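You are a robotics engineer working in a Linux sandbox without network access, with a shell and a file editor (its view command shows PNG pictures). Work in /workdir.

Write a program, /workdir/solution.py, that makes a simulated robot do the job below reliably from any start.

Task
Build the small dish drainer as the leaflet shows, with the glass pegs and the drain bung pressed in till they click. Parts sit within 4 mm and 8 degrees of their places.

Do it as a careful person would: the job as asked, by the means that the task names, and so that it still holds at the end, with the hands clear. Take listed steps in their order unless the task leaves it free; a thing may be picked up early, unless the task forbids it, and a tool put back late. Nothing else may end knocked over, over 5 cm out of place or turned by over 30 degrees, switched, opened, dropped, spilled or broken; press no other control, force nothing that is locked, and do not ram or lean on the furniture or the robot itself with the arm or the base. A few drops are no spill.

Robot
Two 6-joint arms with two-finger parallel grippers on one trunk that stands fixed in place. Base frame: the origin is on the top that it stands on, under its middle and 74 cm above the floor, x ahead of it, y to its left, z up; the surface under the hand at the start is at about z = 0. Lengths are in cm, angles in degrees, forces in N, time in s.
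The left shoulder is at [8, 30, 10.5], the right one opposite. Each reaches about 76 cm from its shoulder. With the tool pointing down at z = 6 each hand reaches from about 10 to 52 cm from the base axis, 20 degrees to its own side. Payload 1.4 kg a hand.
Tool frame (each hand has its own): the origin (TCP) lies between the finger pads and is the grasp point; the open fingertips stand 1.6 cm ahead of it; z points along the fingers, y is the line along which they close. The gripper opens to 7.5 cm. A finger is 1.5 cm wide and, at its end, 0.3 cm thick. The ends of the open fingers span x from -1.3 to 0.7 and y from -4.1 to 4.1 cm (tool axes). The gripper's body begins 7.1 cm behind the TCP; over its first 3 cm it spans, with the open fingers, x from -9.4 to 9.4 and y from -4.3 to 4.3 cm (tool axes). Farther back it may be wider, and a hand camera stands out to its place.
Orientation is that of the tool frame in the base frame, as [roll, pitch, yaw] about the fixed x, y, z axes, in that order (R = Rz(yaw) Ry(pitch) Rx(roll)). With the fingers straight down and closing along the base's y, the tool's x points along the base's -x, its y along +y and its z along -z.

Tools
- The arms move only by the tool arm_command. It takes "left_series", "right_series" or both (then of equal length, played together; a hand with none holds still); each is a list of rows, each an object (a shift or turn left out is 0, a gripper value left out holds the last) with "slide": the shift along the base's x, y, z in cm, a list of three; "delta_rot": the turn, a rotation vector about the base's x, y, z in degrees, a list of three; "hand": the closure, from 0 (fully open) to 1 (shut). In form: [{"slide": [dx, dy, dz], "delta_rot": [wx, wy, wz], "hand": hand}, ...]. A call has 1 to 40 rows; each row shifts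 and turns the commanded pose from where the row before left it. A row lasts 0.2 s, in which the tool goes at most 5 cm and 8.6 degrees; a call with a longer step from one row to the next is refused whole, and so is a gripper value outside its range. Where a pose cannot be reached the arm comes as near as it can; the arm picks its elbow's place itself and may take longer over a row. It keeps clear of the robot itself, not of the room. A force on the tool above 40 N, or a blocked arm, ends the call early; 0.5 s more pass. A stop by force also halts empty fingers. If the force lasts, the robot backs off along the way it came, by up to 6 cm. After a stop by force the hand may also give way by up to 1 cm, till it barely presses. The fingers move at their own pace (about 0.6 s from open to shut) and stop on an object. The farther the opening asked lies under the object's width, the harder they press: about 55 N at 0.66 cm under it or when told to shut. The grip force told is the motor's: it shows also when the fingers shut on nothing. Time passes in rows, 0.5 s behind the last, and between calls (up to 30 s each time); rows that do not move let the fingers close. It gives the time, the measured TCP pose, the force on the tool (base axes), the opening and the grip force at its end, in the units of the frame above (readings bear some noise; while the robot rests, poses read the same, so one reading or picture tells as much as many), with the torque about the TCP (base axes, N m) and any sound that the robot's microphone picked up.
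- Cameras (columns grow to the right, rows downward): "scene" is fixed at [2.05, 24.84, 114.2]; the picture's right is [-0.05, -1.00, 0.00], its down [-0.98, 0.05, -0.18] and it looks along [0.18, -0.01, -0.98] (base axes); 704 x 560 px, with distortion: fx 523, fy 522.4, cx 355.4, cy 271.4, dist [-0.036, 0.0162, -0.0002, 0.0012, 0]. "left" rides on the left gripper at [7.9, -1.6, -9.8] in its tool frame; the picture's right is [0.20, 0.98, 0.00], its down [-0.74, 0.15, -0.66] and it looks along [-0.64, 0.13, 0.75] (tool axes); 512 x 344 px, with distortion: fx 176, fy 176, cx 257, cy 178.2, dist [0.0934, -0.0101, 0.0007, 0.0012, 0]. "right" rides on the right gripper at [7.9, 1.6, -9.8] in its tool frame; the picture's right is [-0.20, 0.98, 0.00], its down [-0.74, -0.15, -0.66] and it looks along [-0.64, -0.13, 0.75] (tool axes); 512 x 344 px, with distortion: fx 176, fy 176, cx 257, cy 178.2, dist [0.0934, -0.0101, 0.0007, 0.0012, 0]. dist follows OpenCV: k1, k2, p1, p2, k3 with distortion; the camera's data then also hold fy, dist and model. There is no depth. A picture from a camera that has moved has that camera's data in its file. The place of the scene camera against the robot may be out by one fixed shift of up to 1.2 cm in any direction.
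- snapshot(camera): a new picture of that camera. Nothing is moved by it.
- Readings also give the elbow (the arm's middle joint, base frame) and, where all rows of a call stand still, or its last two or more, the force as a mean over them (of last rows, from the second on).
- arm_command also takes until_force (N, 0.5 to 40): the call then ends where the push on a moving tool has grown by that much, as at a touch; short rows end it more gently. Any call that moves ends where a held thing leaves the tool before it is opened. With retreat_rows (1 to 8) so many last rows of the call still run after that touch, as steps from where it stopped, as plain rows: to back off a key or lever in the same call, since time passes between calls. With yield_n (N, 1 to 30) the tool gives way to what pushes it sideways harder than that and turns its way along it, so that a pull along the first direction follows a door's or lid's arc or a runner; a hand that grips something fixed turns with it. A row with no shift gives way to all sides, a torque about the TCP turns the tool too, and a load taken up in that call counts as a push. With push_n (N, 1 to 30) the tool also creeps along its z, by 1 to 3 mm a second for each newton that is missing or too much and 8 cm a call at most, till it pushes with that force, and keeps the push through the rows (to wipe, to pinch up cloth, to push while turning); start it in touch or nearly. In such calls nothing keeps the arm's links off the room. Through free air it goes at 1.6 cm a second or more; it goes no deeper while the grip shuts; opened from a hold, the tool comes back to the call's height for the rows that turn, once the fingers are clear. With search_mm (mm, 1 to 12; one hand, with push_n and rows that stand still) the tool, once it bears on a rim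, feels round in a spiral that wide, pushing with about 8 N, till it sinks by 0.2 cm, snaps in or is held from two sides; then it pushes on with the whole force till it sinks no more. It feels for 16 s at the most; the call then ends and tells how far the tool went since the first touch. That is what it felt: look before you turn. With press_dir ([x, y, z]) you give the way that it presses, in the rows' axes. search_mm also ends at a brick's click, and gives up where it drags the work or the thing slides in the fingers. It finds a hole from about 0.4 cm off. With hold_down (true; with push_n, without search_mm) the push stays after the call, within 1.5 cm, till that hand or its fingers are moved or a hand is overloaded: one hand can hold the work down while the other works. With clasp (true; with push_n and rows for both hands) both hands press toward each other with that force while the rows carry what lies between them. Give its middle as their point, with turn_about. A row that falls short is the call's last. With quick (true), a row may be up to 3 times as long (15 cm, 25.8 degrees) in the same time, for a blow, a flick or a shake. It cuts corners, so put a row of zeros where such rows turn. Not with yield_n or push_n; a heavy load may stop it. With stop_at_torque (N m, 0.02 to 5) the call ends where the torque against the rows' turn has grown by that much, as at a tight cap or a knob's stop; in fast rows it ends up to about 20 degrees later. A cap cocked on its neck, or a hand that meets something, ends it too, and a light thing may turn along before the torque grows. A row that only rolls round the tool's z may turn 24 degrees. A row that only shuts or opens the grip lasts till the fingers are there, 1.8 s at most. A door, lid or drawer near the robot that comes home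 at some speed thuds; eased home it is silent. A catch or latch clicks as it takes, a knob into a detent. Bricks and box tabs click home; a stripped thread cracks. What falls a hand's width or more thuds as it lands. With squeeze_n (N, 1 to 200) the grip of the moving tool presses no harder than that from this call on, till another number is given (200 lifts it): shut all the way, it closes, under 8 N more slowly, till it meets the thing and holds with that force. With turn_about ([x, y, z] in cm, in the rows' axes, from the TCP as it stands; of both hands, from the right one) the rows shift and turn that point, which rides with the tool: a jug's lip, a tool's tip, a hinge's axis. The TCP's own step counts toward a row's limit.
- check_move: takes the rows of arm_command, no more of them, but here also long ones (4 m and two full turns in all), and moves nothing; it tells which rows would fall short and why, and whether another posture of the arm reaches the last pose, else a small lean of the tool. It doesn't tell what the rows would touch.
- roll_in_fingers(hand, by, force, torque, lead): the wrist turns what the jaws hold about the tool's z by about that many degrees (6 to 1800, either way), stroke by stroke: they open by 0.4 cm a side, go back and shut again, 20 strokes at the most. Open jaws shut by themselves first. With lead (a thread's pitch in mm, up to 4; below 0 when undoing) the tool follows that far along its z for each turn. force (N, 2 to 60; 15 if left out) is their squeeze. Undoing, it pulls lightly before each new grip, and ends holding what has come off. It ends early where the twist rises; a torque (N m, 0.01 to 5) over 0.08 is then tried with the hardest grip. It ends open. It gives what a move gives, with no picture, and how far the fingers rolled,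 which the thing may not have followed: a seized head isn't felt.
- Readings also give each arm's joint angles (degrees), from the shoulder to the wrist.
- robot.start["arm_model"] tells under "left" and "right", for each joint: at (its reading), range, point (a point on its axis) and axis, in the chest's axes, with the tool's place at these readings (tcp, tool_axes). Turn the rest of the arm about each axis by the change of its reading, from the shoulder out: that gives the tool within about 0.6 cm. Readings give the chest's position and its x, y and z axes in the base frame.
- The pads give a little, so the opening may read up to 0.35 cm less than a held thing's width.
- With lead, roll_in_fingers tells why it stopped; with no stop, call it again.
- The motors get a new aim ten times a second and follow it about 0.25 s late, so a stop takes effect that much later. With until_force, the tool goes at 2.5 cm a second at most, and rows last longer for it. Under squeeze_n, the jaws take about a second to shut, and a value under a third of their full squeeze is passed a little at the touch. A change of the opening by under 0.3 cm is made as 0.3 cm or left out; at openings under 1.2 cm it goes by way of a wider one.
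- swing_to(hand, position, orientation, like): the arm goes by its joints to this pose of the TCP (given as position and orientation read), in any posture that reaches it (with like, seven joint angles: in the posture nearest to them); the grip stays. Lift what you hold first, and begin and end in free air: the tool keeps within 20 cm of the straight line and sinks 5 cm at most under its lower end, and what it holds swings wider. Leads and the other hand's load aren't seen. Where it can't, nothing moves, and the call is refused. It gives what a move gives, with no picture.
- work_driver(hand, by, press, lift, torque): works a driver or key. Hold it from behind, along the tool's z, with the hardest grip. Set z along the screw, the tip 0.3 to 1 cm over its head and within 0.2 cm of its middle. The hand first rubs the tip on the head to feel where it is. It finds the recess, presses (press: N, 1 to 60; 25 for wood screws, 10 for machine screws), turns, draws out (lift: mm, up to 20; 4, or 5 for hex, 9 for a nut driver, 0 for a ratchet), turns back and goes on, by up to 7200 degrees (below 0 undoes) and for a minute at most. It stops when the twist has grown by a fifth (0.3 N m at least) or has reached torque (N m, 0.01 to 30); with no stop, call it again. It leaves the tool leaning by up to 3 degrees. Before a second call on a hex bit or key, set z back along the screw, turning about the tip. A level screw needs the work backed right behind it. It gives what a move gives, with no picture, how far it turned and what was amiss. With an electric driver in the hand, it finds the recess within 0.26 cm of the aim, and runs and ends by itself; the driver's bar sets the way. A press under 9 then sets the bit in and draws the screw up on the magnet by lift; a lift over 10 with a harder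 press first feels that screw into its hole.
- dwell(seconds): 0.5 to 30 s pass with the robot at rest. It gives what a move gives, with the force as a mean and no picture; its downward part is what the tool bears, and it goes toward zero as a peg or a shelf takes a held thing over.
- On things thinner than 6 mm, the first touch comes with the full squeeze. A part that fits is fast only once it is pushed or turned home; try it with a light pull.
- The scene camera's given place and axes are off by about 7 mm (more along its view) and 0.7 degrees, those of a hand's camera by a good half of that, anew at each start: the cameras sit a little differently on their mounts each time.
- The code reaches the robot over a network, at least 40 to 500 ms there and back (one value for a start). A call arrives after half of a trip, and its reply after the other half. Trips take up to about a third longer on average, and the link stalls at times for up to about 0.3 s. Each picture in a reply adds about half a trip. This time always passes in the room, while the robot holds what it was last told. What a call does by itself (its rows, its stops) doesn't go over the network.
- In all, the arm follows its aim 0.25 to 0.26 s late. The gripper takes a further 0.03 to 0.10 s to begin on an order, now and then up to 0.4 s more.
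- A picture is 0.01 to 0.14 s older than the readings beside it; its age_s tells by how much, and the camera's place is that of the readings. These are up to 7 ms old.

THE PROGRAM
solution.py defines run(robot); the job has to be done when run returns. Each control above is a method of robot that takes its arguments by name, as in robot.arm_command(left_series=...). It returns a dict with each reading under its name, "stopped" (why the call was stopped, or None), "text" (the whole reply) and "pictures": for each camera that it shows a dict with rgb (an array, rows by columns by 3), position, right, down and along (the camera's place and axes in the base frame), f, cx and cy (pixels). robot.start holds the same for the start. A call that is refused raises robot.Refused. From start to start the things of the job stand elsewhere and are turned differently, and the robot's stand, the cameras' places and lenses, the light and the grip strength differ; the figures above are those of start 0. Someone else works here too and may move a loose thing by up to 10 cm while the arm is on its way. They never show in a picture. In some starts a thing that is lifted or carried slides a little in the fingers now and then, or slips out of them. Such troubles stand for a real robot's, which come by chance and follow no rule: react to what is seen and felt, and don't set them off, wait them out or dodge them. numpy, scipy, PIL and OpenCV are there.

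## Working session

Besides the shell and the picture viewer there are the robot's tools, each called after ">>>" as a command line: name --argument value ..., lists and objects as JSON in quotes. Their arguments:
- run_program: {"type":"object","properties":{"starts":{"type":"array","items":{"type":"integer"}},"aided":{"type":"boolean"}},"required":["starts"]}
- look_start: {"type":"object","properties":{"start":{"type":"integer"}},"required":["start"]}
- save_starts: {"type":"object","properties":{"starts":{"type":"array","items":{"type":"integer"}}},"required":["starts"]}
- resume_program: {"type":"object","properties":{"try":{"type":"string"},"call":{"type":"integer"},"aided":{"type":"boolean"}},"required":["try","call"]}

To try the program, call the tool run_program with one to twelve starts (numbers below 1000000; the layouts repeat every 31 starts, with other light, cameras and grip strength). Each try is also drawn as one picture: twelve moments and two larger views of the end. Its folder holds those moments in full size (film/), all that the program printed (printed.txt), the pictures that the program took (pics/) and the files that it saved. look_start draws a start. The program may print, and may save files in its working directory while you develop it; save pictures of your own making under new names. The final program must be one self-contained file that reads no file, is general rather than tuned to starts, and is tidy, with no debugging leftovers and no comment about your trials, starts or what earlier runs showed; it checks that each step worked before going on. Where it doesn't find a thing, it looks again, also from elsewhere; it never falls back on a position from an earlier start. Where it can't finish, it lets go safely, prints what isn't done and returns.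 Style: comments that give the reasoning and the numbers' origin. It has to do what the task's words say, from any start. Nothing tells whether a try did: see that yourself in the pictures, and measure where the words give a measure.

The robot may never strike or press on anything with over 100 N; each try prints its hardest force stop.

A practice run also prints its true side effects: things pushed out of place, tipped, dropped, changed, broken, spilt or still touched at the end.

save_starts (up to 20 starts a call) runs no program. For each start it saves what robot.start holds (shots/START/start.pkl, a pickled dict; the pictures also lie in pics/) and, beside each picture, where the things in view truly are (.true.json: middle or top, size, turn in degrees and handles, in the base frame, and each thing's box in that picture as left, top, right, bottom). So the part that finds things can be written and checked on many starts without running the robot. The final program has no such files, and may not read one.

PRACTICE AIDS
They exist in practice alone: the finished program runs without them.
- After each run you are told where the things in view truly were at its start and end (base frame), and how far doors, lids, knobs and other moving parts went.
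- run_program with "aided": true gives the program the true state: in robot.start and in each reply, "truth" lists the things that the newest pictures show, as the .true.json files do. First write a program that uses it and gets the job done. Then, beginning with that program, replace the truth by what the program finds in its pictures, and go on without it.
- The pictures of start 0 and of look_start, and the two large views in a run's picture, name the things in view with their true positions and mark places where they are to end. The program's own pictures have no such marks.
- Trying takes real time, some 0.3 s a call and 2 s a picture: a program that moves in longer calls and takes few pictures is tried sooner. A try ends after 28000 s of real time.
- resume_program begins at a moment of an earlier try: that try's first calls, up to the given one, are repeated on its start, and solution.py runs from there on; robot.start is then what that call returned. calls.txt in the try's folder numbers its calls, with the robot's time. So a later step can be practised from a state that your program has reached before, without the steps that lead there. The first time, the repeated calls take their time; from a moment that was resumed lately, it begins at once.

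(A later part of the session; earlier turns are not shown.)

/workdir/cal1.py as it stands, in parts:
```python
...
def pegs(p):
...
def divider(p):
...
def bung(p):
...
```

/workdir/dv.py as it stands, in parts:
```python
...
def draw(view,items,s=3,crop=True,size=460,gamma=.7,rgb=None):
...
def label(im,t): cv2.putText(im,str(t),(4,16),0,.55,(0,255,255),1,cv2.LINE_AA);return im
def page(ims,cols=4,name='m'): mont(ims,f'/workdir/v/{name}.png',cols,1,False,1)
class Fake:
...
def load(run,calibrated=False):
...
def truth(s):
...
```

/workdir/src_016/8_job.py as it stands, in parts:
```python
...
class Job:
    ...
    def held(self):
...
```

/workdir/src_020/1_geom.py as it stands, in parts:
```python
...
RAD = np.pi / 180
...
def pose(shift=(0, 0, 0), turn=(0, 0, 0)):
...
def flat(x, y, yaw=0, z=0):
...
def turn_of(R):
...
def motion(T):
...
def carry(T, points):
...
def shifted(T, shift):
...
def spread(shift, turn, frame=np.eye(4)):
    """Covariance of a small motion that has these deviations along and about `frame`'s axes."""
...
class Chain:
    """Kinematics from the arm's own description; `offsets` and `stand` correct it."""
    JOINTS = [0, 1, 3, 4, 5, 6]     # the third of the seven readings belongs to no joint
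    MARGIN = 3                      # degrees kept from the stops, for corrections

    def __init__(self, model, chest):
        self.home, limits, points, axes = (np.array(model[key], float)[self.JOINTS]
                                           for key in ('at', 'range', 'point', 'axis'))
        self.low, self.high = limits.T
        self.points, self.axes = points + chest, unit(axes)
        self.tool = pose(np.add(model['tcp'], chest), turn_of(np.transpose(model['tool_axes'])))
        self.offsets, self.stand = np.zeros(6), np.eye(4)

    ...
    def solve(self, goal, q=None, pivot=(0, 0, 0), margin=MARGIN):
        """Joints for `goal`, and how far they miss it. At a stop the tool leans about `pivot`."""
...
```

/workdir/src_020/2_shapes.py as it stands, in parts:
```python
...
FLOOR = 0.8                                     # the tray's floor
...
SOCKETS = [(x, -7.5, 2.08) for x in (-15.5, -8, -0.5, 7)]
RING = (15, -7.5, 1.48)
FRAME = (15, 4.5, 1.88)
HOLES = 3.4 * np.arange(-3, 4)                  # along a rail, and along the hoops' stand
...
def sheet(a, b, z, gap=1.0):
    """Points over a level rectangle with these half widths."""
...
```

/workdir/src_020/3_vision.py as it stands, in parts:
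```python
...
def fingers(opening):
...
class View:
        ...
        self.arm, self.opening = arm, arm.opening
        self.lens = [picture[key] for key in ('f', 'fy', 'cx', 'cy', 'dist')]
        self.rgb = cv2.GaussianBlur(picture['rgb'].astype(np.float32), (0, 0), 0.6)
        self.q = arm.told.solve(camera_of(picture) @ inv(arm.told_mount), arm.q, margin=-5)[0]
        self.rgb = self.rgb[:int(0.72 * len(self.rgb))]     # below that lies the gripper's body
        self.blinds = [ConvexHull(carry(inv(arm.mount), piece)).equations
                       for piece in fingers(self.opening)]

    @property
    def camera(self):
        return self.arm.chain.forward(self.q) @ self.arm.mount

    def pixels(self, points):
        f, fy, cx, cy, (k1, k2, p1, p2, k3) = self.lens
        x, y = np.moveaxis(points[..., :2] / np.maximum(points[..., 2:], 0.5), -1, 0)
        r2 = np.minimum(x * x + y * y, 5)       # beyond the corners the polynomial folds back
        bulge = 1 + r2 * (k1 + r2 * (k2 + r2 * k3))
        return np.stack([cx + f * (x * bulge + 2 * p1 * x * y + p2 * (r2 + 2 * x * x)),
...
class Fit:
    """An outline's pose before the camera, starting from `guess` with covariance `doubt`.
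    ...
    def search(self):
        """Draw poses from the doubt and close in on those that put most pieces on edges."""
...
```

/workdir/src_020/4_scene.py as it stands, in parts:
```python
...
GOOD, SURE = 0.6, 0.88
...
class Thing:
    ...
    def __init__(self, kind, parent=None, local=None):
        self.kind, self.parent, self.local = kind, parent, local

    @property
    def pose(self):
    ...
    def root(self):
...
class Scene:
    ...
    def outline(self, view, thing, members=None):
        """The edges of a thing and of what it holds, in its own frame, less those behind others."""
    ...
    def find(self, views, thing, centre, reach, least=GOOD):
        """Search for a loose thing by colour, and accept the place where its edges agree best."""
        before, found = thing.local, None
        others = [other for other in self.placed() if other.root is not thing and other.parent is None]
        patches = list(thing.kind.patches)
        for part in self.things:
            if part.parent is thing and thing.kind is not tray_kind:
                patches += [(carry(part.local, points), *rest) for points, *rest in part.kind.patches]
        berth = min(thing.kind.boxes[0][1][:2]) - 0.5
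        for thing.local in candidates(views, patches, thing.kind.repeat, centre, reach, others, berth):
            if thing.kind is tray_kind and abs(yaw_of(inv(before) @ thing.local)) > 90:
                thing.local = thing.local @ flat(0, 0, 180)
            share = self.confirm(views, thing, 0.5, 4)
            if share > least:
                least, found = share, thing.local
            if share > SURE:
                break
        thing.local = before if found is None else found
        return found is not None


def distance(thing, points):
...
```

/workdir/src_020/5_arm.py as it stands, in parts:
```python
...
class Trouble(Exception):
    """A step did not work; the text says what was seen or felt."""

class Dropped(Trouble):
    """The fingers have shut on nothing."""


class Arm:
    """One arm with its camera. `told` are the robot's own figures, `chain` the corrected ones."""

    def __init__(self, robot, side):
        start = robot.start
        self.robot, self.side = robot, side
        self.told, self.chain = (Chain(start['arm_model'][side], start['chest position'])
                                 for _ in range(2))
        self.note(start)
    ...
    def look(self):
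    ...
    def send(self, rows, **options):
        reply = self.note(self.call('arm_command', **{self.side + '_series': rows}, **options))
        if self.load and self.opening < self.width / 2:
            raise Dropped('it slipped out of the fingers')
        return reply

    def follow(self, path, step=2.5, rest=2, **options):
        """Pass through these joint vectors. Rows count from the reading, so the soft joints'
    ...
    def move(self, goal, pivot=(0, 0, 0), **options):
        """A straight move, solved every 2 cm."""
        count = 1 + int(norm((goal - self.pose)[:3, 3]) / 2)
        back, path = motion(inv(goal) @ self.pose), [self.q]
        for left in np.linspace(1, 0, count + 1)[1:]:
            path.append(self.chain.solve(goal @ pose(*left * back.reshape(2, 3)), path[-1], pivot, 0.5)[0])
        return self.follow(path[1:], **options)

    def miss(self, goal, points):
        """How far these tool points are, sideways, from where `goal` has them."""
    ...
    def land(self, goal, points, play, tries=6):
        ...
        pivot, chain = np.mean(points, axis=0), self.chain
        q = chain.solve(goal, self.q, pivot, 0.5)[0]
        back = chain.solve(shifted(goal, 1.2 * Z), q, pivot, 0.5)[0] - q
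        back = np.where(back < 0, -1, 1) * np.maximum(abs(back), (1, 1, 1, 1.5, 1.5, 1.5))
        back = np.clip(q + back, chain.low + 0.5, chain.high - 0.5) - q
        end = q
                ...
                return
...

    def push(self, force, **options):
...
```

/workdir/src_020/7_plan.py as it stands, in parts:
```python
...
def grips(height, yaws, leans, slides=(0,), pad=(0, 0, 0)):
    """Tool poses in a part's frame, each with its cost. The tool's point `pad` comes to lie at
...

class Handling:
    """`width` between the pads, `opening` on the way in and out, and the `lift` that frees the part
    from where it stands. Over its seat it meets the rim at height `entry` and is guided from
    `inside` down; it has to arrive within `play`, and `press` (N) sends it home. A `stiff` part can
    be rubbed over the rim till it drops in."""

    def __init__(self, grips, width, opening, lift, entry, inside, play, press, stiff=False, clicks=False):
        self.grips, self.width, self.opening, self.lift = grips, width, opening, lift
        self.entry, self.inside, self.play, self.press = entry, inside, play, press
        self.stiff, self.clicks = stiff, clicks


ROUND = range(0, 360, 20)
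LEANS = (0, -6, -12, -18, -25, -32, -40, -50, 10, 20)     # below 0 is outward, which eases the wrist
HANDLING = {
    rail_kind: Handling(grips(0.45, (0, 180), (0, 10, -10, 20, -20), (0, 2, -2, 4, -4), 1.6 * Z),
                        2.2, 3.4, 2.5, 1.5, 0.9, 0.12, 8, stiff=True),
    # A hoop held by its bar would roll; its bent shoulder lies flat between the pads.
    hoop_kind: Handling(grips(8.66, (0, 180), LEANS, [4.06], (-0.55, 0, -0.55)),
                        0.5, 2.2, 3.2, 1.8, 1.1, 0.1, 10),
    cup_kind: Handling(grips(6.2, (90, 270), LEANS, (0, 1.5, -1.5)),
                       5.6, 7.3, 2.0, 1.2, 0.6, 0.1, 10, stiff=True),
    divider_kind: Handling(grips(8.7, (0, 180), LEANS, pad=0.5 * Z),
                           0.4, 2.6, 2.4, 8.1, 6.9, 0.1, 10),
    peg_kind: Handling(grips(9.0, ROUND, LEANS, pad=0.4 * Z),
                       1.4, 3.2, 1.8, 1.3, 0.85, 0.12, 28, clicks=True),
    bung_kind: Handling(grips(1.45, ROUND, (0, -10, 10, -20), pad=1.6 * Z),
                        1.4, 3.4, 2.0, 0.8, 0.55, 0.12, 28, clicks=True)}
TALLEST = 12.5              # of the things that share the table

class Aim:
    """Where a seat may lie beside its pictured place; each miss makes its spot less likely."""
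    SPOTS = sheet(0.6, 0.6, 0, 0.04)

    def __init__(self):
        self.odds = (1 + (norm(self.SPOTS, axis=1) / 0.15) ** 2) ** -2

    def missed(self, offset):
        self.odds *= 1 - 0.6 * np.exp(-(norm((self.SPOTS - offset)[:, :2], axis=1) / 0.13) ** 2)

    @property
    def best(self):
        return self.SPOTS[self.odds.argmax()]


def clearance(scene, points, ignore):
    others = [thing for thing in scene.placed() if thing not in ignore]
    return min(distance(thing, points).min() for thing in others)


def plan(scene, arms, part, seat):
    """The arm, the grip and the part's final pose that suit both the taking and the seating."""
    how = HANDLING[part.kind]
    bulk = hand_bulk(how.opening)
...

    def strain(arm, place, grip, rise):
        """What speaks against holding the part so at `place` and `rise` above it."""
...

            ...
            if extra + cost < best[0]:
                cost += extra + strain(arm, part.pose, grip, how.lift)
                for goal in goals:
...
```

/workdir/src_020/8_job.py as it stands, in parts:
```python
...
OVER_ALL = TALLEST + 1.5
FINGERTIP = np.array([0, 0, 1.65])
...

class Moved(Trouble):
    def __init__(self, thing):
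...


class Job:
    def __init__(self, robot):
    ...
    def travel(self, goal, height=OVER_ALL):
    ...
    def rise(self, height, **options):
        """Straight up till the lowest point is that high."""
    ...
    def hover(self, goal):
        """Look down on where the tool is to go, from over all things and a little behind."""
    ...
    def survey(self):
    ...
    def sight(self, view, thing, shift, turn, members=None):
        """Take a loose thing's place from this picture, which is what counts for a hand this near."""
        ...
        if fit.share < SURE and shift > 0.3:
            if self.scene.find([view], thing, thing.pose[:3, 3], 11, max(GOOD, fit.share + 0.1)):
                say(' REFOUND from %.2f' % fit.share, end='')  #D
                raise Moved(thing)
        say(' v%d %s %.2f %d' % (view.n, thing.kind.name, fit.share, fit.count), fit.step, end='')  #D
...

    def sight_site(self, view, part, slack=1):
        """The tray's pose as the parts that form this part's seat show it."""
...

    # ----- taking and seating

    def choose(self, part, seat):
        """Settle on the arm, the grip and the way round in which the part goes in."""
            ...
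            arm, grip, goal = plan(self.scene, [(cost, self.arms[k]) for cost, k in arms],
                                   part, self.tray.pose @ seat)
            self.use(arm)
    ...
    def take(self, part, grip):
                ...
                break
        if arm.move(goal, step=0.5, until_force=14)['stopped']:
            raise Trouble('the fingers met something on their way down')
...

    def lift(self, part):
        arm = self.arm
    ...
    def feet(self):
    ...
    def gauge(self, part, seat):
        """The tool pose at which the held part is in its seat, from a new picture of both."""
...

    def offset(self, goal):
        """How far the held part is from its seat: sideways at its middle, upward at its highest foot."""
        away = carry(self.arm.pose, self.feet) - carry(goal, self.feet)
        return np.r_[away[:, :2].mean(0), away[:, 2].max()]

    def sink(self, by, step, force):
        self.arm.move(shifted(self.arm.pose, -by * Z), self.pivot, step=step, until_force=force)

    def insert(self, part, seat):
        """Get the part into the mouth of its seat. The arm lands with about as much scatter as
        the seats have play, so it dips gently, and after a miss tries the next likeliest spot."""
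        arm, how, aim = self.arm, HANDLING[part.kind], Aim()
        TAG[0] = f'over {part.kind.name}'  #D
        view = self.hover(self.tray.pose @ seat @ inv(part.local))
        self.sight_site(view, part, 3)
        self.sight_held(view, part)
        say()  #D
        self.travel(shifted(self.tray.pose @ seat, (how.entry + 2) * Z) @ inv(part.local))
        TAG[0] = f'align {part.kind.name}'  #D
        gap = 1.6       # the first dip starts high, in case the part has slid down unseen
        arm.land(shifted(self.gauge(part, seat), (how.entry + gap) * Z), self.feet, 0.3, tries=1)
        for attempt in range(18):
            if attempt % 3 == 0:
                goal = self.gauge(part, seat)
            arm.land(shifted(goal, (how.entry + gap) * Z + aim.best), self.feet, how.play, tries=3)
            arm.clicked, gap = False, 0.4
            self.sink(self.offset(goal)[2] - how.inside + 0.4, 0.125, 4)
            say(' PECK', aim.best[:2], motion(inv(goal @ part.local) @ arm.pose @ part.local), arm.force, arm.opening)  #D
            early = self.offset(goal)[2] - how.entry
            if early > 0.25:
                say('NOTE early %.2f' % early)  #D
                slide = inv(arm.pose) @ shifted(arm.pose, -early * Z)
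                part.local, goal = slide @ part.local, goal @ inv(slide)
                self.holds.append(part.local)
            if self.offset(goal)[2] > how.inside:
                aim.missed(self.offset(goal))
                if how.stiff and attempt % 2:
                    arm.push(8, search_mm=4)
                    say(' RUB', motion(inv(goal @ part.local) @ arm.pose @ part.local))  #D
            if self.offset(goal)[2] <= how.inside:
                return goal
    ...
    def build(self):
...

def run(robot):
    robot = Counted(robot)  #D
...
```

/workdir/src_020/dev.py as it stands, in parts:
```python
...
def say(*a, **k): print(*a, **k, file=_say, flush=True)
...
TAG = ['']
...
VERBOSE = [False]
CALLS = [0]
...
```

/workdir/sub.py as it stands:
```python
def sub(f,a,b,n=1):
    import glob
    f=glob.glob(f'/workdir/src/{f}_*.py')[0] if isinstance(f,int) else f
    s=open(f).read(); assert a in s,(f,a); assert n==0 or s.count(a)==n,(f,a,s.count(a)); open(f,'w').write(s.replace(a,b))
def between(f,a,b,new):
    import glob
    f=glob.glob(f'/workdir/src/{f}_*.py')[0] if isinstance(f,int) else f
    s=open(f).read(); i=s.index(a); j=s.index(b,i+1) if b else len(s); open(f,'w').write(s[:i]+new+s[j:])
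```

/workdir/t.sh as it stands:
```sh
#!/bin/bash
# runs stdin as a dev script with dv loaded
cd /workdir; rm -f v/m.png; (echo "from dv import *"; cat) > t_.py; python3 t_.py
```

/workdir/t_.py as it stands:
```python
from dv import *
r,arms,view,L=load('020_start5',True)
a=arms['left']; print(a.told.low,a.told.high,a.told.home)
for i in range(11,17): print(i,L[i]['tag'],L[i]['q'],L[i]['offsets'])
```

```bash
cd /workdir && cat > tplan.py <<'E'
from dv import *
import time
def setup(s):
    st=pickle.load(open(f'shots/{s}/start.pkl','rb'));job=Job(Fake(st));T=truth(s)
    def P(t): 
        a,b,_=t['size']; return flat(*t['centre'][:2],t['yaw']+(90 if b>a and t['name']!='cutlery cup' else 0))
    return job,T,P
if __name__=='__main__':
    job,T,P=setup(5)
    for k,v in T.items(): print(k,len(v),v[0])
E
python3 tplan.py | cut -c1-200; sed -n 1,40p tdet.py | cut -c1-220
```

```text
drainer base 1 {'name': 'drainer base', 'centre': [30.5, 38.0, 1.2], 'size': [40.0, 24.0, 2.3], 'yaw': -101.0, 'tilt': 0, 'foot_top_z': [0.0, 2.3], 'box': [296, 266, 417, 369]}
drainer rail 2 {'name': 'drainer rail', 'centre': [49.0, 53.1, 0.9], 'size': [27.4, 2.2, 1.8], 'yaw': -90.0, 'tilt': 0, 'foot_top_z': [0.0, 1.8], 'box': [318, 250, 384, 289]}
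plate hoop 5 {'name': 'plate hoop', 'centre': [11.1, 67.7, 5.1], 'size': [0.6, 9.8, 9.4], 'yaw': 3.0, 'tilt': 0, 'foot_top_z': [0.4, 9.8], 'box': [196, 260, 218, 292]}
cutlery cup 1 {'name': 'cutlery cup', 'centre': [22.2, 10.6, 4.3], 'size': [5.6, 11.0, 8.5], 'yaw': -81.0, 'tilt': 0, 'foot_top_z': [0.0, 8.5], 'box': [360, 331, 413, 399]}
cup divider 1 {'name': 'cup divider', 'centre': [29.0, 0.1, 5.7], 'size': [4.9, 0.4, 10.5], 'yaw': -100.0, 'tilt': 0, 'foot_top_z': [0.4, 10.9], 'box': [439, 342, 460, 391]}
glass peg 4 {'name': 'glass peg', 'centre': [36.9, 8.5, 5.6], 'size': [1.6, 1.6, 10.6], 'yaw': -69.0, 'tilt': 0, 'foot_top_z': [0.3, 10.9], 'box': [436, 314, 446, 352]}
drain bung 1 {'name': 'drain bung', 'centre': [11.3, 13.2, 1.3], 'size': [2.8, 2.8, 2.5], 'yaw': -58.0, 'tilt': 0, 'foot_top_z': [0.0, 2.5], 'box': [331, 386, 345, 401]}
white filter cartridge 1 {'name': 'white filter cartridge', 'centre': [38.5, -20.5, 4.0], 'size': [4.0, 4.0, 8.0], 'yaw': -90.0, 'tilt': 0, 'foot_top_z': [0.0, 8.0], 'box': [558, 384, 566, 407]}
from dv import *
import time
C=pickle.load(open('cal009.pkl','rb'))
def setup(s):
    x,tray=C[s];r,arms,view,L=load(f'009_start{s}');a=arms['left'];c=Calibration(a,tray@inv(flat(*x[17:])),False);c.apply(x);V=[view(i) for i in range(12)]
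    a.table=table_colour(V[:2]);S=Scene();S.add(tray_kind,None,tray)
    T=truth(s);W=pose(tray[:3,3]-[*T['drainer base'][0]['centre'][:2],0])
    return S,V,T,W,tray
def kit(S):
    r=[S.add(rail_kind),S.add(rail_kind)];h=S.add(hoop_stand_kind)
    for x in HOLES:S.add(hoop_kind,h,flat(x,0,90,.4))
    p=S.add(peg_stand_kind)
    for t in PEG_SEATS:S.add(peg_kind,p,t)
    d=S.add(divider_stand_kind);S.add(divider_kind,d,flat(0,0,0,.4))
    return r+[h,S.add(cup_kind),p,d,S.add(bung_kind)]
NM={'rail':'drainer rail','hoop stand':'plate hoop','cup':'cutlery cup','peg stand':'glass peg','divider stand':'cup divider','bung':'drain bung'}
if __name__=='__main__':
  for s in C:
    S,V,T,W,tray=setup(s);t0=time.time();o=[]
    for t in kit(S):
        ok=S.find(V,t,tray[:3,3],50);tt=T.get(NM[t.kind.name]);e='?'
        if ok and tt:
            cc=[np.mean([u['centre'] for u in tt],0)] if 'stand' in t.kind.name else [u['centre'] for u in tt]
            e='%.1f'%min(norm((carry(W,c)-t.pose[:3,3])[:2]) for c in cc)
        o.append(f"{t.kind.name} {'%.2f'%S.confirm(V,t,.2,1) if ok else 'NO'} e{e}")
    print(s,' | '.join(o),'%.0fs'%(time.time()-t0))
```

```bash
cd /workdir && cat > tplan.py <<'E'
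from dv import *
import time
def setup(s):
    st=pickle.load(open(f'shots/{s}/start.pkl','rb'));job=Job(Fake(st));T=truth(s);job.scene.bare[:]=True
    P=lambda t,d=0:flat(*t['centre'][:2],t['yaw']+d)
    job.tray.local=P(T['drainer base'][0])
    for r,t in zip(job.rails,T.get('drainer rail',[])): r.local=P(t)
    if 'plate hoop' in T:
        h=min(T['plate hoop'],key=lambda t:t['centre'][0]);job.hoops[0].parent.local=P(h)@flat(10.2,0)
    if 'cutlery cup' in T: job.cup.local=P(T['cutlery cup'][0])
    if 'cup divider' in T: job.divider.parent.local=P(T['cup divider'][0])
    if len(T.get('glass peg',[]))==4: job.pegs[0].parent.local=flat(*np.mean([t['centre'][:2] for t in T['glass peg']],0),T['glass peg'][0]['yaw'])
    if 'drain bung' in T: job.bung.local=P(T['drain bung'][0])
    return job
if __name__=='__main__':
  for s in eval(sys.argv[1]):
    job=setup(s);o=[];t0=time.time();job.arms[0].table=0
    job.use=lambda arm:setattr(job,'arm',arm)
    job.calibrate=lambda *a:setattr(job.arm,'table',0)
    job.survey=lambda:0
    def install(part,seat):
        if part.root.local is None: o.append('?');job.seated.append(part);return
        try:
            grip,goal=job.choose(part,seat)[:2];A=part.pose@grip
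            q=job.arm.chain.solve(A)[0]
            o.append('%s%s%d'%(part.kind.name[0],'R' if job.arm.side=='right' else '',round(np.degrees(np.arccos(-A[2,2].clip(-1,1))))))
        except Trouble: o.append(part.kind.name+' FAIL');goal=seat
        part.parent,part.local=job.tray,goal;job.seated.append(part)
    job.install=install;job.build()
    print(s,' '.join(o),'%.0fs'%(time.time()-t0),flush=True)
E
python3 - <<'E'
from sub import *
sub(1,"    MARGIN = 3                      # degrees kept from the stops, for corrections\n",
"""    # Degrees kept from the stops in planning, and in the corrections that follow. The wrist's
    # pitch works near its stop whenever the fingers point down, and its command runs ahead of it.
    MARGIN = np.array([3, 3, 3, 7, 3, 3])
    LAST = np.array([0.5, 0.5, 0.5, 3, 0.5, 0.5])
""")
sub(5,"path[-1], pivot, 0.5)[0])","path[-1], pivot, Chain.LAST)[0])")
sub(5,"self.q, pivot, 0.5)[0]","self.q, pivot, Chain.LAST)[0]")
sub(5,"q, pivot, 0.5)[0] - q","q, pivot, Chain.LAST)[0] - q")
sub(5,"chain.low + 0.5, chain.high - 0.5) - q","chain.low + Chain.LAST / 2, chain.high - Chain.LAST / 2) - q")
E
(python3 tplan.py "range(0,16)" > a.txt & python3 tplan.py "range(16,31)" > b.txt; wait; cat a.txt b.txt)
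```

```text
0 r0 r0 h18 h12 h12 h6 h6 h0 h0 c0 d25 p6 p0 p12 p6 ? 4s
1 r0 r0 h6 h0 h0 h0 h0 h0 h0 c0 d25 p0 p6 p6 p12 ? 4s
2 r0 r0 h6 h0 h0 h0 h0 h0 h0 c0 d25 p6 p0 p12 p6 ? 4s
3 r10 r0 h12 h6 h6 h6 h6 h6 h0 c12 d18 p0 p6 p6 p12 ? 4s
4 r0 r0 h6 h6 h0 h0 h0 h0 h0 c0 d25 p12 p6 p18 p12 ? 5s
5 r10 r0 h12 h6 h6 h6 h0 h0 h0 c0 dR40 p6 p12 p6 p12 b10 9s
6 r0 r0 h12 h6 h6 h6 h0 h0 h0 c0 d25 p0 p6 p6 p12 ? 4s
7 r0 r10 h6 h0 h0 h0 h0 h0 h0 c0 d25 p6 p0 p12 p6 ? 4s
8 r0 r0 h6 h0 h0 h0 h0 h0 h0 c0 d25 p0 p6 p6 p12 ? 4s
9 r0 r0 h6 h0 h0 h0 h0 h0 h0 c0 d25 p0 p6 p6 p12 ? 4s
10 r0 r10 h0 h0 h0 h0 h0 h0 h0 c0 d25 p0 p6 p6 p12 ? 4s
11 r0 r20 h12 h6 h6 h0 h0 h0 h0 c0 d18 p0 p0 p0 p6 ? 3s
12 r10 r0 h12 h6 h6 h0 h0 h0 h0 c12 d18 p6 p18 p12 p18 ? 5s
13 r0 r0 h6 h0 h0 h0 h0 h0 h0 c0 d25 p0 p6 p6 p6 b0 5s
14 r0 r0 h12 h6 h6 h6 h0 h0 h0 c18 d25 ? ? ? ? b0 2s
15 r0 r0 h6 h0 h0 h0 h0 h0 h0 c0 d25 p0 p6 p6 p12 b10 4s
16 r0 r20 h0 h0 h0 h0 h0 h0 h0 cR0 dR18 pR32 pR18 pR6 pR0 ? 8s
17 r10 r0 h6 h0 h0 h0 h0 h0 h0 c0 d25 p6 p0 p12 p6 ? 4s
18 r0 r0 h12 h6 h6 h6 h0 h0 h0 c12 d25 p0 p6 p6 p12 ? 4s
19 r0 r0 h12 h6 h6 h0 h0 h0 h0 c0 d25 p6 p0 p12 p6 ? 4s
20 r0 r0 h6 h6 h0 h0 h0 h0 h0 c0 d25 p0 p6 p6 p12 b0 5s
21 r10 r0 h6 h6 h6 h6 h0 h0 h0 c0 ? p0 p6 p6 p12 b10 4s
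22 r10 r0 h6 h0 h0 h0 h0 h0 h0 c18 d18 p6 p6 p12 p12 ? 5s
23 r0 r0 h0 h0 h0 h0 h0 h0 h0 c10 d25 p0 p6 p6 p12 b10 4s
24 r0 r0 h6 h0 h0 h0 h0 h0 h0 c0 d25 p6 p0 p12 p6 ? 4s
25 r0 r0 h12 h6 h6 h0 h0 h0 h0 c0 d25 p0 p12 p6 p12 ? 4s
26 r0 r10 h0 h0 h0 h0 h0 h0 h0 c18 d32 p32 p18 pR12 pR6 ? 9s
27 r0 r10 h6 h6 h6 h0 h0 h0 h0 c0 d25 p6 p0 p12 p6 ? 4s
28 r0 r0 h12 h6 h6 h6 h0 h0 h0 c0 d25 p6 p0 p12 p6 ? 4s
29 r0 r0 h12 h6 h6 h0 h0 h0 h0 c0 d25 p0 p6 p6 p12 ? 4s
30 r0 r0 h6 h6 h0 h0 h0 h0 h0 c0 d25 ? ? ? ? b0 2s
```

```bash
cd /workdir && for k in rail cup peg bung; do echo "$k peck:"; cat runs/02*/say.txt runs/019*/say.txt runs/017*/say.txt | awk -v k=$k '/^== /{on=($2==k)} on' | grep PECK | sed -E 's/.*PECK \[[^]]*\] \[ *[^ ]+ +[^ ]+ +([^ ]+) .*/\1/' | sort -n | tr '\n' ' '; echo; echo " down:"; cat runs/020*/say.txt | awk -v k=$k '/^== /{on=($2==k)} on' | grep DOWN | sed -E 's/.*DOWN \[ *[^ ]+ +[^ ]+ +([^ ]+) .*/\1/' | sort -n | tr '\n' ' '; echo; done
```

```text
rail peck:
0.34 0.38 0.38 0.4 0.4 0.41 0.41 0.41 0.42 0.43 0.43 0.43 0.43 0.44 0.45 0.45 0.46 0.47 0.48 0.48 0.48 0.49 0.49 0.49 0.49 0.49 0.49 0.5 0.5 0.5 0.5 0.51 0.51 0.51 0.51 0.51 0.52 0.52 0.53 0.53 0.54 0.54 0.54 0.55 0.55 0.55 0.55 0.55 0.55 0.56 0.56 0.56 0.56 0.58 0.59 0.61 0.61 0.61 0.62 0.62 0.62 0.62 0.63 0.63 0.64 0.64 0.65 0.66 0.66 0.67 0.68 0.7 0.71 0.74 0.74 0.76 0.78 0.8 1.22 1.22 1.24 1.26 1.27 1.28 1.29 1.31 1.31 1.31 1.32 1.32 1.33 1.33 1.33 1.33 1.34 1.35 1.37 1.37 1.37 1.37 1.38 1.39 1.39 1.4 1.41 1.41 1.43 1.43 1.43 1.43 1.43 1.43 1.43 1.43 1.44 1.44 1.44 1.44 1.45 1.45 1.45 1.46 1.46 1.46 1.46 1.46 1.46 1.46 1.46 1.47 1.48 1.48 1.48 1.48 1.49 1.49 1.49 1.49 1.49 1.5 1.5 1.5 1.5 1.5 1.5 1.5 1.51 1.51 1.51 1.51 1.51 1.52 1.52 1.52 1.53 1.53 1.53 1.53 1.54 1.54 1.54 1.55 1.55 1.55 1.56 1.6 1.62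 1.62 1.63 1.63 1.64 1.64 1.66 1.66 1.68 1.7 1.74 1.76 1.77 
 down:
-0.15 -0.13 -0.13 -0.1 -0.09 -0.08 -0.07 -0.06 -0.03 -0.02 -0.02 -0.01 -0. -0. 0.03 0.03 0.05 0.05 0.06 0.15 0.16 0.67 0.69 0.73 0.74 
cup peck:
0.02 0.03 0.11 0.24 0.25 0.25 0.28 0.3 0.35 0.35 0.37 0.4 0.41 0.76 1.06 1.08 1.09 1.09 1.09 1.1 1.1 1.11 1.11 1.12 1.12 1.13 1.13 1.14 1.14 1.14 1.14 1.15 1.15 1.15 1.15 1.16 1.16 1.16 1.17 1.17 1.18 1.18 1.19 1.2 1.2 1.2 1.21 1.21 1.21 1.22 1.24 1.26 1.27 1.31 1.35 1.37 1.37 1.95 
 down:
-0.05 -0.02 0. 0.01 0.01 0.02 0.03 0.11 
peg peck:
0.2 0.22 0.25 0.27 0.29 0.3 0.33 0.36 0.37 0.39 0.4 0.42 0.42 0.42 0.44 0.45 0.47 0.47 0.47 0.48 0.48 0.48 0.48 0.5 0.5 0.51 0.51 0.51 0.51 0.52 0.52 0.53 0.53 0.55 0.56 0.57 0.63 0.63 0.65 0.66 0.69 1. 1.07 1.12 1.12 1.26 1.27 1.32 1.35 1.37 1.37 1.38 1.38 1.39 1.4 1.43 
 down:
0.05 0.08 0.1 0.11 0.11 0.12 0.12 0.14 0.15 0.16 0.17 0.17 0.18 0.18 0.19 0.2 0.21 0.22 0.23 0.23 0.24 0.25 0.27 0.27 0.27 0.28 0.31 0.46 
bung peck:
0.3 0.31 0.36 0.4 0.42 0.43 
 down:
0.19 0.26 0.27 0.28 0.33 0.37 
```

```bash
cd /workdir && ./t.sh <<'E'
o=[]
for run in ('020_start0','020_start12','020_start9','020_start4'):
    r,arms,view,L=load(run,True)
    for tag in ('placed divider','align divider'):
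        i=[i for i,e in enumerate(L) if e['tag']==tag][0 if tag[0]=='p' else 1]
        v=view(i);F=v.e['fits'];f=F[-1] if tag[0]=='p' else F[2]
        o.append(label(draw(v,[(f['rows'],f['pose'])],crop=True,size=400,gamma=.8,rgb=v.raw),f"{run} {i} {tag} {f['share']:.2f}"))
page(o,4)
E
```

```text
(no output)
```

View /workdir/v/m.png

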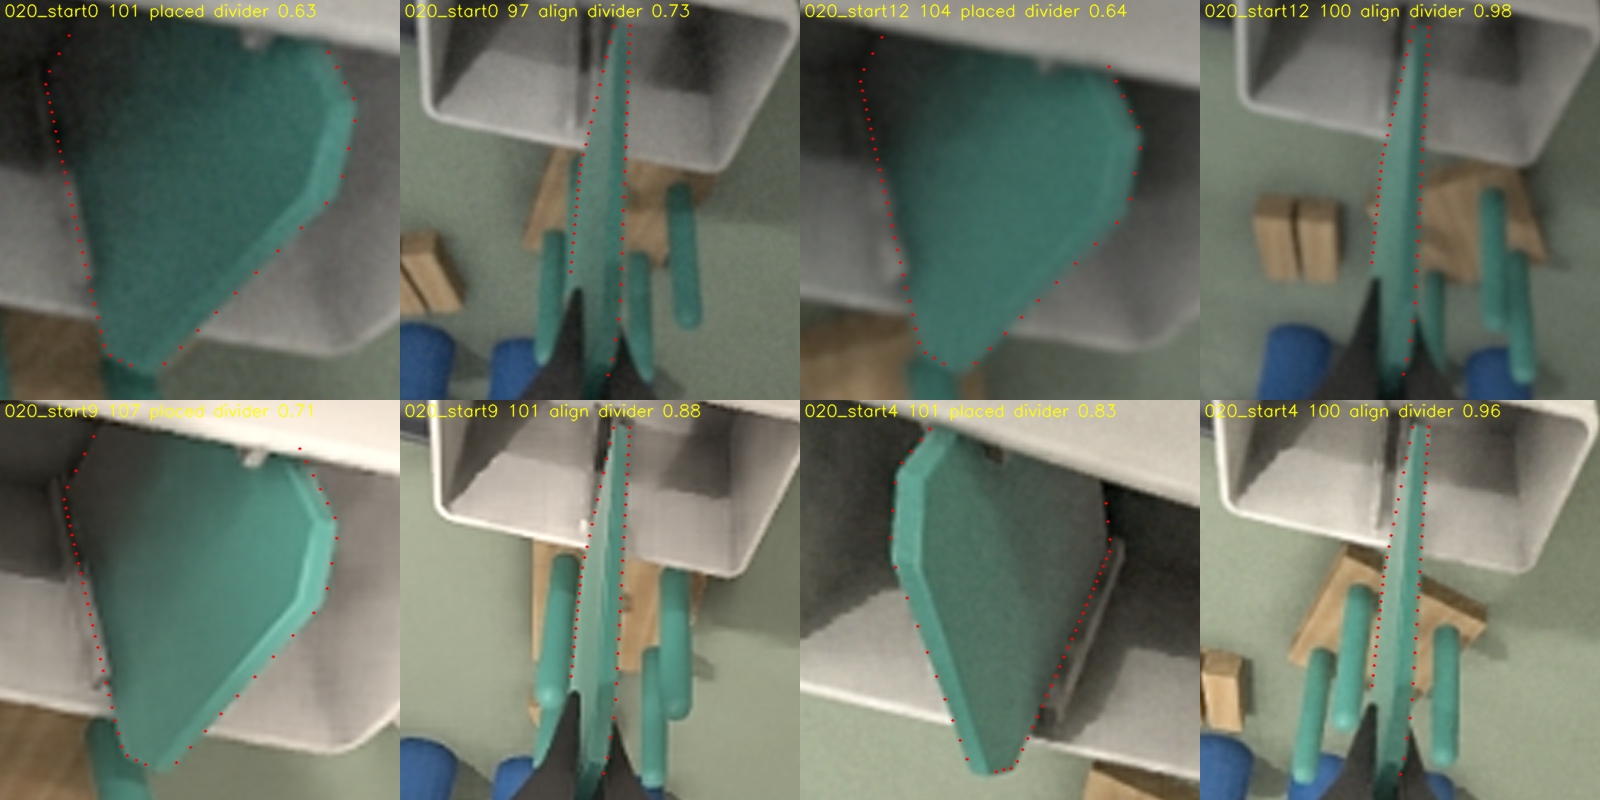

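```bash
cd /workdir && python3 - <<'E'
from sub import *
# ---- arm
sub(5,'''        if self.load and self.opening < self.width / 2:
            raise Dropped('it slipped out of the fingers')
''','''        if self.load and self.opening < self.width / 2:
            part, self.load = self.load, None
            part.parent, part.local = None, part.pose
            raise Missing(part, 'slipped out of the fingers')
''')
between(5,'class Dropped','class Arm','''class Missing(Trouble):
    """A thing has to be looked for before the work can go on."""

    def __init__(self, thing, why='is not at its place'):
        super().__init__(f'the {thing.kind.name} {why}')
        thing.missing = True


''')
sub(4,"        self.kind, self.parent, self.local = kind, parent, local\n","        self.kind, self.parent, self.local = kind, parent, local\n        self.missing = local is None\n")
sub(4,"""        thing.local = before if found is None else found
        return found is not None
""","""        thing.local = before if found is None else found
        thing.missing &= found is None
        return found is not None
""")
# ---- plan
between(7,'class Handling','ROUND =','''class Handling:
    """`width` between the pads, `opening` on the way in and out, and the `lift` that frees the part
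    from where it stands. Over its seat it meets the rim at height `entry` and is guided from
    `inside` down; `press` (N) sends it home, and it is not home if it looks more than `proud` high.
    A `stiff` part can be rubbed over the rim till it drops in."""

    def __init__(self, grips, width, opening, lift, entry, inside, press, proud,
                 stiff=False, clicks=False):
        self.grips, self.width, self.opening, self.lift = grips, width, opening, lift
        self.entry, self.inside, self.press, self.proud = entry, inside, press, proud
        self.stiff, self.clicks = stiff, clicks


''')
sub(7,"2.2, 3.4, 2.5, 1.5, 0.9, 0.12, 8, stiff=True","2.2, 3.4, 2.5, 1.5, 0.8, 8, 0.35, stiff=True")
sub(7,"0.5, 2.2, 3.2, 1.8, 1.1, 0.1, 10)","0.5, 2.2, 3.2, 1.65, 0.85, 10, 0.7)")
sub(7,"5.6, 7.3, 2.0, 1.2, 0.6, 0.1, 10, stiff=True","5.6, 7.3, 2.0, 1.15, 0.6, 10, 0.45, stiff=True")
sub(7,"0.4, 2.6, 2.4, 8.1, 6.9, 0.1, 10)","0.4, 2.6, 2.4, 8.15, 6.5, 10, 0.45)")
sub(7,"1.4, 3.2, 1.8, 1.3, 0.85, 0.12, 28, clicks=True","1.4, 3.2, 1.8, 1.3, 0.85, 28, 0.15, clicks=True")
sub(7,'''    bung_kind: Handling(grips(1.45, ROUND, (0, -10, 10, -20), pad=1.6 * Z),
                        1.4, 3.4, 2.0, 0.8, 0.55, 0.12, 28, clicks=True)}''','''    # Opened less wide than the bung's flange, the fingertips cannot get down beside it.
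    bung_kind: Handling(grips(1.55, ROUND, (0, -10, 10, -20), pad=1.6 * Z),
                        1.4, 2.4, 2.0, 0.8, 0.55, 28, 0.15, clicks=True)}''')
between(7,'class Aim','def clearance','''class Aim:
    """Where a seat may lie beside its pictured place (tray axes). The picture is mostly good to
    0.15 cm, a part finds its way in from about 0.13 cm, and each miss makes its spot less likely."""
    SPOTS = sheet(0.8, 0.8, 0, 0.04)

    def __init__(self):
        self.odds, self.drift = (1 + (norm(self.SPOTS, axis=1) / 0.15) ** 2) ** -2, np.zeros(3)

    def missed(self, offset, stop=None):
        """The divider also tells what stopped it: the cup's rim (x) or the ribs inside (y)."""
        self.drift += 0.3 * (offset - self.drift - self.best) * (1, 1, 0)
        x, y, _ = np.exp(-((self.SPOTS - offset) / 0.13) ** 2).T
        self.odds *= {None: 1 - 0.7 * x * y, 'rim': 1 - 0.55 * x - 0.25 * x ** 0.4 * y,
                      'ribs': (0.2 + x ** 0.3) * (1 - 0.75 * y ** 1.5)}[stop]

    @property
    def best(self):
        """The likeliest spot, less the arm's drift so far."""
        return self.SPOTS[self.odds.argmax()] - self.drift


''')
sub(7,"def plan(scene, arms, part, seat):","def plan(scene, arms, part, seat, failed):")
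sub(7,'''    """The arm, the grip and the part's final pose that suit both the taking and the seating."""''','''    """The arm, the grip and the part's final pose that suit both the taking and the seating.
    Grips that have `failed` on this part count against themselves."""''')
sub(7,"cost += extra + strain(arm, part.pose, grip, how.lift)","cost += (extra + 0.7 * sum(old is grip for old in failed)\n                         + strain(arm, part.pose, grip, how.lift))")
# ---- job
between(8,'class Moved','class Job','')
sub(8,"Moved(thing)","Missing(thing)",0)
sub(8,"""            if self.scene.find([view], thing, thing.pose[:3, 3], 11, max(GOOD, fit.share + 0.1)):
""","""            if self.scene.find([view], thing, thing.pose[:3, 3], 11, max(GOOD, fit.share + 0.1)):
""")
between(8,"    def sight_site","    # ----- taking and seating",'''    def sight_tray(self, view, part, slack=1):
        """Near the cup little else shows, so for the divider the cup counts as part of the tray."""
        members = self.groundwork + [self.cup] * (part is self.divider)
        return self.sight(view, self.tray, 0.2 * slack, 0.5 * slack, members)

    def sight_site(self, view, part, slack=1):
        """The tray's pose as the parts that form this part's seat show it; they have some play."""
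        tray = self.sight_tray(view, part, slack)
        site = {hoop_kind: self.rails, divider_kind: [self.cup]}.get(part.kind)
        if site:
            fit = Fit(view, self.scene.outline(view, self.tray, site), inv(view.camera) @ tray,
                      spread((0.1, 0.1, 0.03), (0.05, 0.05, 0.7), inv(self.tray.pose) @ site[0].pose))
            say(' site %.2f %d' % (fit.share, fit.count), fit.step, end='')  #D
            if fit.share > GOOD:
                return view.camera @ fit.pose
        return tray

    def sight_held(self, view, part):
        """The part's pose in the hand. One picture tells little about depth, so the part counts as
        unmoved unless a slide (downward, with a turn between the pads) fits clearly better."""
        if part.kind is hoop_kind:      # seen edge-on, and its chrome mirrors what lies behind it
            return part.local
        tool, rows, eye = inv(part.local), self.scene.outline(view, part), inv(view.arm.mount)
        firm = spread(0.05, (0.3, 0.3, 0.3 * (part.kind.repeat > 1) + 0.01), tool)
        loose = firm + spread(0, 4 * Y, tool) + spread(0.7 * Z, 0)
        fits = [Fit(view, rows, eye @ hold, firm) for hold in self.holds]
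        fits.append(Fit(view, rows, eye @ self.holds[0], loose))
        best = np.argmax([fit.share for fit in fits] - np.r_[0, [0.02] * (len(fits) - 2), 0.1])
        say(' held', *['%.2f' % f.share for f in fits], fits[0].count, fits[0].step, fits[-1].step, end='')  #D
        if fits[best].share < 0.5:
            return part.local
        if best == len(self.holds):
            say(' SLID', end='')  #D
            self.holds[1:] = [view.arm.mount @ fits[best].pose]
            best = -1
        part.local = self.holds[best]
        return view.arm.mount @ fits[best].pose

''')
sub(8,"""                                   part, self.tray.pose @ seat)""","""                                   part, self.tray.pose @ seat, self.failed)""")
sub(8,'''        if arm.move(goal, step=0.5, until_force=14)['stopped']:''','''        if arm.miss(goal, [FINGERTIP]) > 0.45:
            raise Trouble(f'the fingers could not be brought over the {part.kind.name}')
        if arm.move(goal, step=0.5, until_force=14)['stopped']:''')
between(8,"    def lift(self","    @property\n    def feet","")
between(8,"    def offset","def run(",'''    def offset(self, goal):
        """How far the held part is from its seat (tray axes): sideways at its middle, and upward
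        at its highest foot."""
        away = (carry(self.arm.pose, self.feet) - carry(goal, self.feet)) @ self.tray.pose[:3, :3]
        return np.r_[away[:, :2].mean(0), away[:, 2].max()]

    def land(self, goal, offset, play=0.11, tries=3):
        self.arm.land(shifted(goal, self.tray.pose[:3, :3] @ offset), self.feet, play, tries)

    def lift(self, by):
        self.arm.move(shifted(self.arm.pose, by * Z), self.pivot, step=0.5)

    def sink(self, by):
        """Down at 6 mm a second, till the part touches."""
        self.arm.move(shifted(self.arm.pose, -by * Z), self.pivot, step=0.125, until_force=4)

    def feel(self, part, goal):
        """Stand the part on the rim beside its seat, which tells how far it has slid in the
        fingers. A hoop that has sagged is also pushed level on its two feet."""
        arm, how = self.arm, HANDLING[part.kind]
        height = max(self.offset(goal)[2], how.entry) + 1.2
        self.lift(height - self.offset(goal)[2])
        self.land(goal, (0.6, 0, height - 0.4), 0.2, 2)
        self.sink(height - how.inside)
        arm.push(10 if part.kind is hoop_kind else 3)
        slid = self.offset(goal)[2] - how.entry
        say(' NOTE feel %.2f' % slid, motion(inv(goal @ part.local) @ arm.pose @ part.local), arm.force)  #D
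        if abs(slid) > 0.2:
            slide = inv(arm.pose) @ shifted(arm.pose, -slid * Z)
            part.local, goal = slide @ part.local, goal @ inv(slide)
            self.holds = [part.local]
        return goal

    def insert(self, part, seat):
        """Get the part into the mouth of its seat. The arm lands with about as much scatter as
        the seats have play, so it dips gently, and after a miss tries the next likeliest spot."""
        arm, how, aim = self.arm, HANDLING[part.kind], Aim()
        TAG[0] = f'over {part.kind.name}'  #D
        self.sight_site(self.hover(self.tray.pose @ seat @ inv(part.local)), part, 3)
        say()  #D
        self.travel(shifted(self.tray.pose @ seat, (how.entry + 2.5) * Z) @ inv(part.local))
        TAG[0] = f'align {part.kind.name}'  #D
        gap = 1.6       # the first dip starts high, in case the part has slid down unseen
        self.land(self.gauge(part, seat), (how.entry + gap) * Z, 0.3, 1)
        for attempt in range(20):
            if attempt % 2 == 0:
                goal = self.gauge(part, seat)
            self.land(goal, (how.entry + gap) * Z + aim.best)
            arm.clicked, gap = False, 0.5
            self.sink(self.offset(goal)[2] - how.inside + 0.45)
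            offset = self.offset(goal)
            say(' PECK', aim.best[:2], np.r_[offset, turn_of(inv(goal @ part.local) @ arm.pose @ part.local)], arm.force, arm.opening)  #D
            if offset[2] <= how.inside or how.clicks and arm.clicked:
                return goal
            if offset[2] < how.entry + 0.3:
                stop = 'rim' if offset[2] > how.entry - 0.3 else 'ribs'
                aim.missed(offset, stop if part is self.divider else None)
            if offset[2] > how.entry + 0.3 or attempt % 6 == 3:
                goal = self.feel(part, goal)
            elif how.stiff and attempt % 2:
                arm.push(8, search_mm=4)
                say(' RUB', motion(inv(goal @ part.local) @ arm.pose @ part.local))  #D
                if self.offset(goal)[2] <= how.inside:
                    goal = self.gauge(part, seat)       # rubbing can turn it between the pads
                    if self.offset(goal)[2] <= how.inside:
                        return goal
            self.lift(how.entry + 1.1 - self.offset(goal)[2])
        raise Trouble(f'the {part.kind.name} did not go into its seat')

    def press(self, part, goal):
        """Push a part home that has entered its seat, and take the load off again."""
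        arm, how = self.arm, HANDLING[part.kind]

        def home():
            return arm.clicked if how.clicks else self.offset(goal)[2] < 0.25

        VERBOSE[0] = True  #D
        if self.offset(goal)[2] > 0:
            arm.move(shifted(goal, -0.2 * Z), self.pivot, step=0.25, until_force=5)
        say(' DOWN', motion(inv(goal @ part.local) @ arm.pose @ part.local))  #D
        for force in (how.press, how.press + 2):
            if not home():
                arm.push(force)
                arm.push(1)
        VERBOSE[0] = False  #D
        return home()

    def release(self, part, seat):
        arm = self.arm
        part.parent, part.local, arm.load = self.tray, seat, None
        arm.grip(HANDLING[part.kind].opening)
        self.rise(seat[2, 3] + part.kind.top + 1.5, step=1)

    def inspect(self, part, seat, limit):
        """Whether a part that was let go stands in its seat, no higher than `limit`. Seen from
        aside, a part that stands proud shows it; a doubt is settled from the other side."""
        T, fits = self.arm.pose, []
        TAG[0] = f'placed {part.kind.name}'  #D
        for side in np.array([1, -1]) * np.sign(T[:3, 1] @ self.tray.pose[:3, 0]):
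            aside = (7 * side * T[:3, 1] - 3 * T[:3, 0]) * (1, 1, 0)
            self.travel(shifted(T, aside + (OVER_ALL - carry(T, FINGERTIP)[2]) * Z))
            view = self.arm.look()
            fit = Fit(view, self.scene.outline(view, part),
                      inv(view.camera) @ self.sight_tray(view, part, 2) @ seat,
                      spread((0.12, 0.12, 0.45), (1, 1.5, 0.7 * (part.kind.repeat > 1))))
            fit.local = seat @ inv(fit.guess) @ fit.pose
            height = carry(fit.local, part.kind.feet)[:, 2].max() - seat[2, 3]
            say(' placed %.2f %d' % (fit.share, fit.count), fit.step, 'height %.2f' % height)  #D
            if fit.share > 0.5 and height < limit:
                return True
            fits.append(fit)
        fit = max(fits, key=lambda fit: fit.share)
        if fit.share <= 0.5:
            part.parent, part.local = None, part.pose
            raise Missing(part, 'did not stay in its seat')
        part.local = fit.local
        return False

    def attempt(self, part, seat):
        """One go at a part, from wherever it is; True once it is home."""
        how = HANDLING[part.kind]
        for thing in (self.tray, part.root):
            if thing.missing:
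                self.search(thing)
        standing = part.parent is self.tray
        if not self.arm.load:
            grip, self.seat = self.choose(part, seat)
            self.failed.append(grip)
            self.take(part, grip)
            self.failed.pop()
            if not (standing and how.clicks):
                self.lift(how.entry + 1 if standing else how.lift)
        seat = self.seat
        goal = self.gauge(part, seat) if standing and how.clicks else self.insert(part, seat)
        # A hard push needs a nearly upright tool; otherwise the part is taken anew in its seat.
        upright = self.arm.pose[2, 2] < -np.cos(22 * RAD)
        felt = (upright or not how.clicks) and self.press(part, goal)
        self.release(part, seat)
        if how.clicks and not felt:
            self.inspect(part, seat, -np.inf)
            return False
        return self.inspect(part, seat, np.inf if how.clicks else how.proud)

    def install(self, part, seat):
        """Bring a part home, starting over from whatever state a trouble leaves."""
        self.origin, self.failed = (part.parent, part.local), []
        for attempt in range(7):
            try:
                say('==', part.kind.name, attempt, CALLS[0])  #D
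                if self.attempt(part, seat):
                    self.seated.append(part)
                    return
                say('NOTE not home')  #D
            except Trouble as trouble:
                say('\\nTROUBLE', trouble)  #D
                VERBOSE[0] = False  #D
                print(f'Trouble: {trouble}.')
                self.withdraw()
        raise Trouble(f'the {part.kind.name} could not be put in')

    def withdraw(self):
        """Out of harm's way, with whatever is held."""
        try:
            if not self.arm.load:
                self.arm.grip(self.arm.opening + 1.2)
            self.rise(OVER_ALL, step=1)
        except Trouble as trouble:
            print(f'Trouble: {trouble}.')

    def build(self):
        self.survey()

        def pick(parts, way):
            """The part not yet seated that stands farthest in this direction."""
            return max((part for part in parts if part not in self.seated),
                       key=lambda part: -99 if part.root.local is None else part.pose[:3, 3] @ way)

        for y in (9, 0):
            self.install(pick(self.rails, Y), flat(-4.5, y, 0, FLOOR))
        for x in HOLES:
            self.install(pick(self.hoops, X), flat(x - 4.5, 4.5, 90, FLOOR))
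        self.install(self.cup, flat(*FRAME[:2], 0, FLOOR))
        self.install(self.divider, flat(*FRAME[:2], 0, FLOOR + 0.4))
        for x, y, _ in SOCKETS:
            self.install(pick(self.pegs, -X), flat(x, y, 0, FLOOR))
        self.install(self.bung, flat(*RING[:2], 0, FLOOR))


''')
E
grep -n "origin\|missing" src/*.py | head -30
```

```text
src/2_shapes.py:4:# Shapes. Sizes were measured from hand-camera pictures of the kit. Every frame has its origin
src/4_scene.py:89:        self.missing = local is None
src/4_scene.py:186:        thing.missing &= found is None
src/5_arm.py:16:        thing.missing = True
src/8_job.py:382:            if thing.missing:
src/8_job.py:405:        self.origin, self.failed = (part.parent, part.local), []
```

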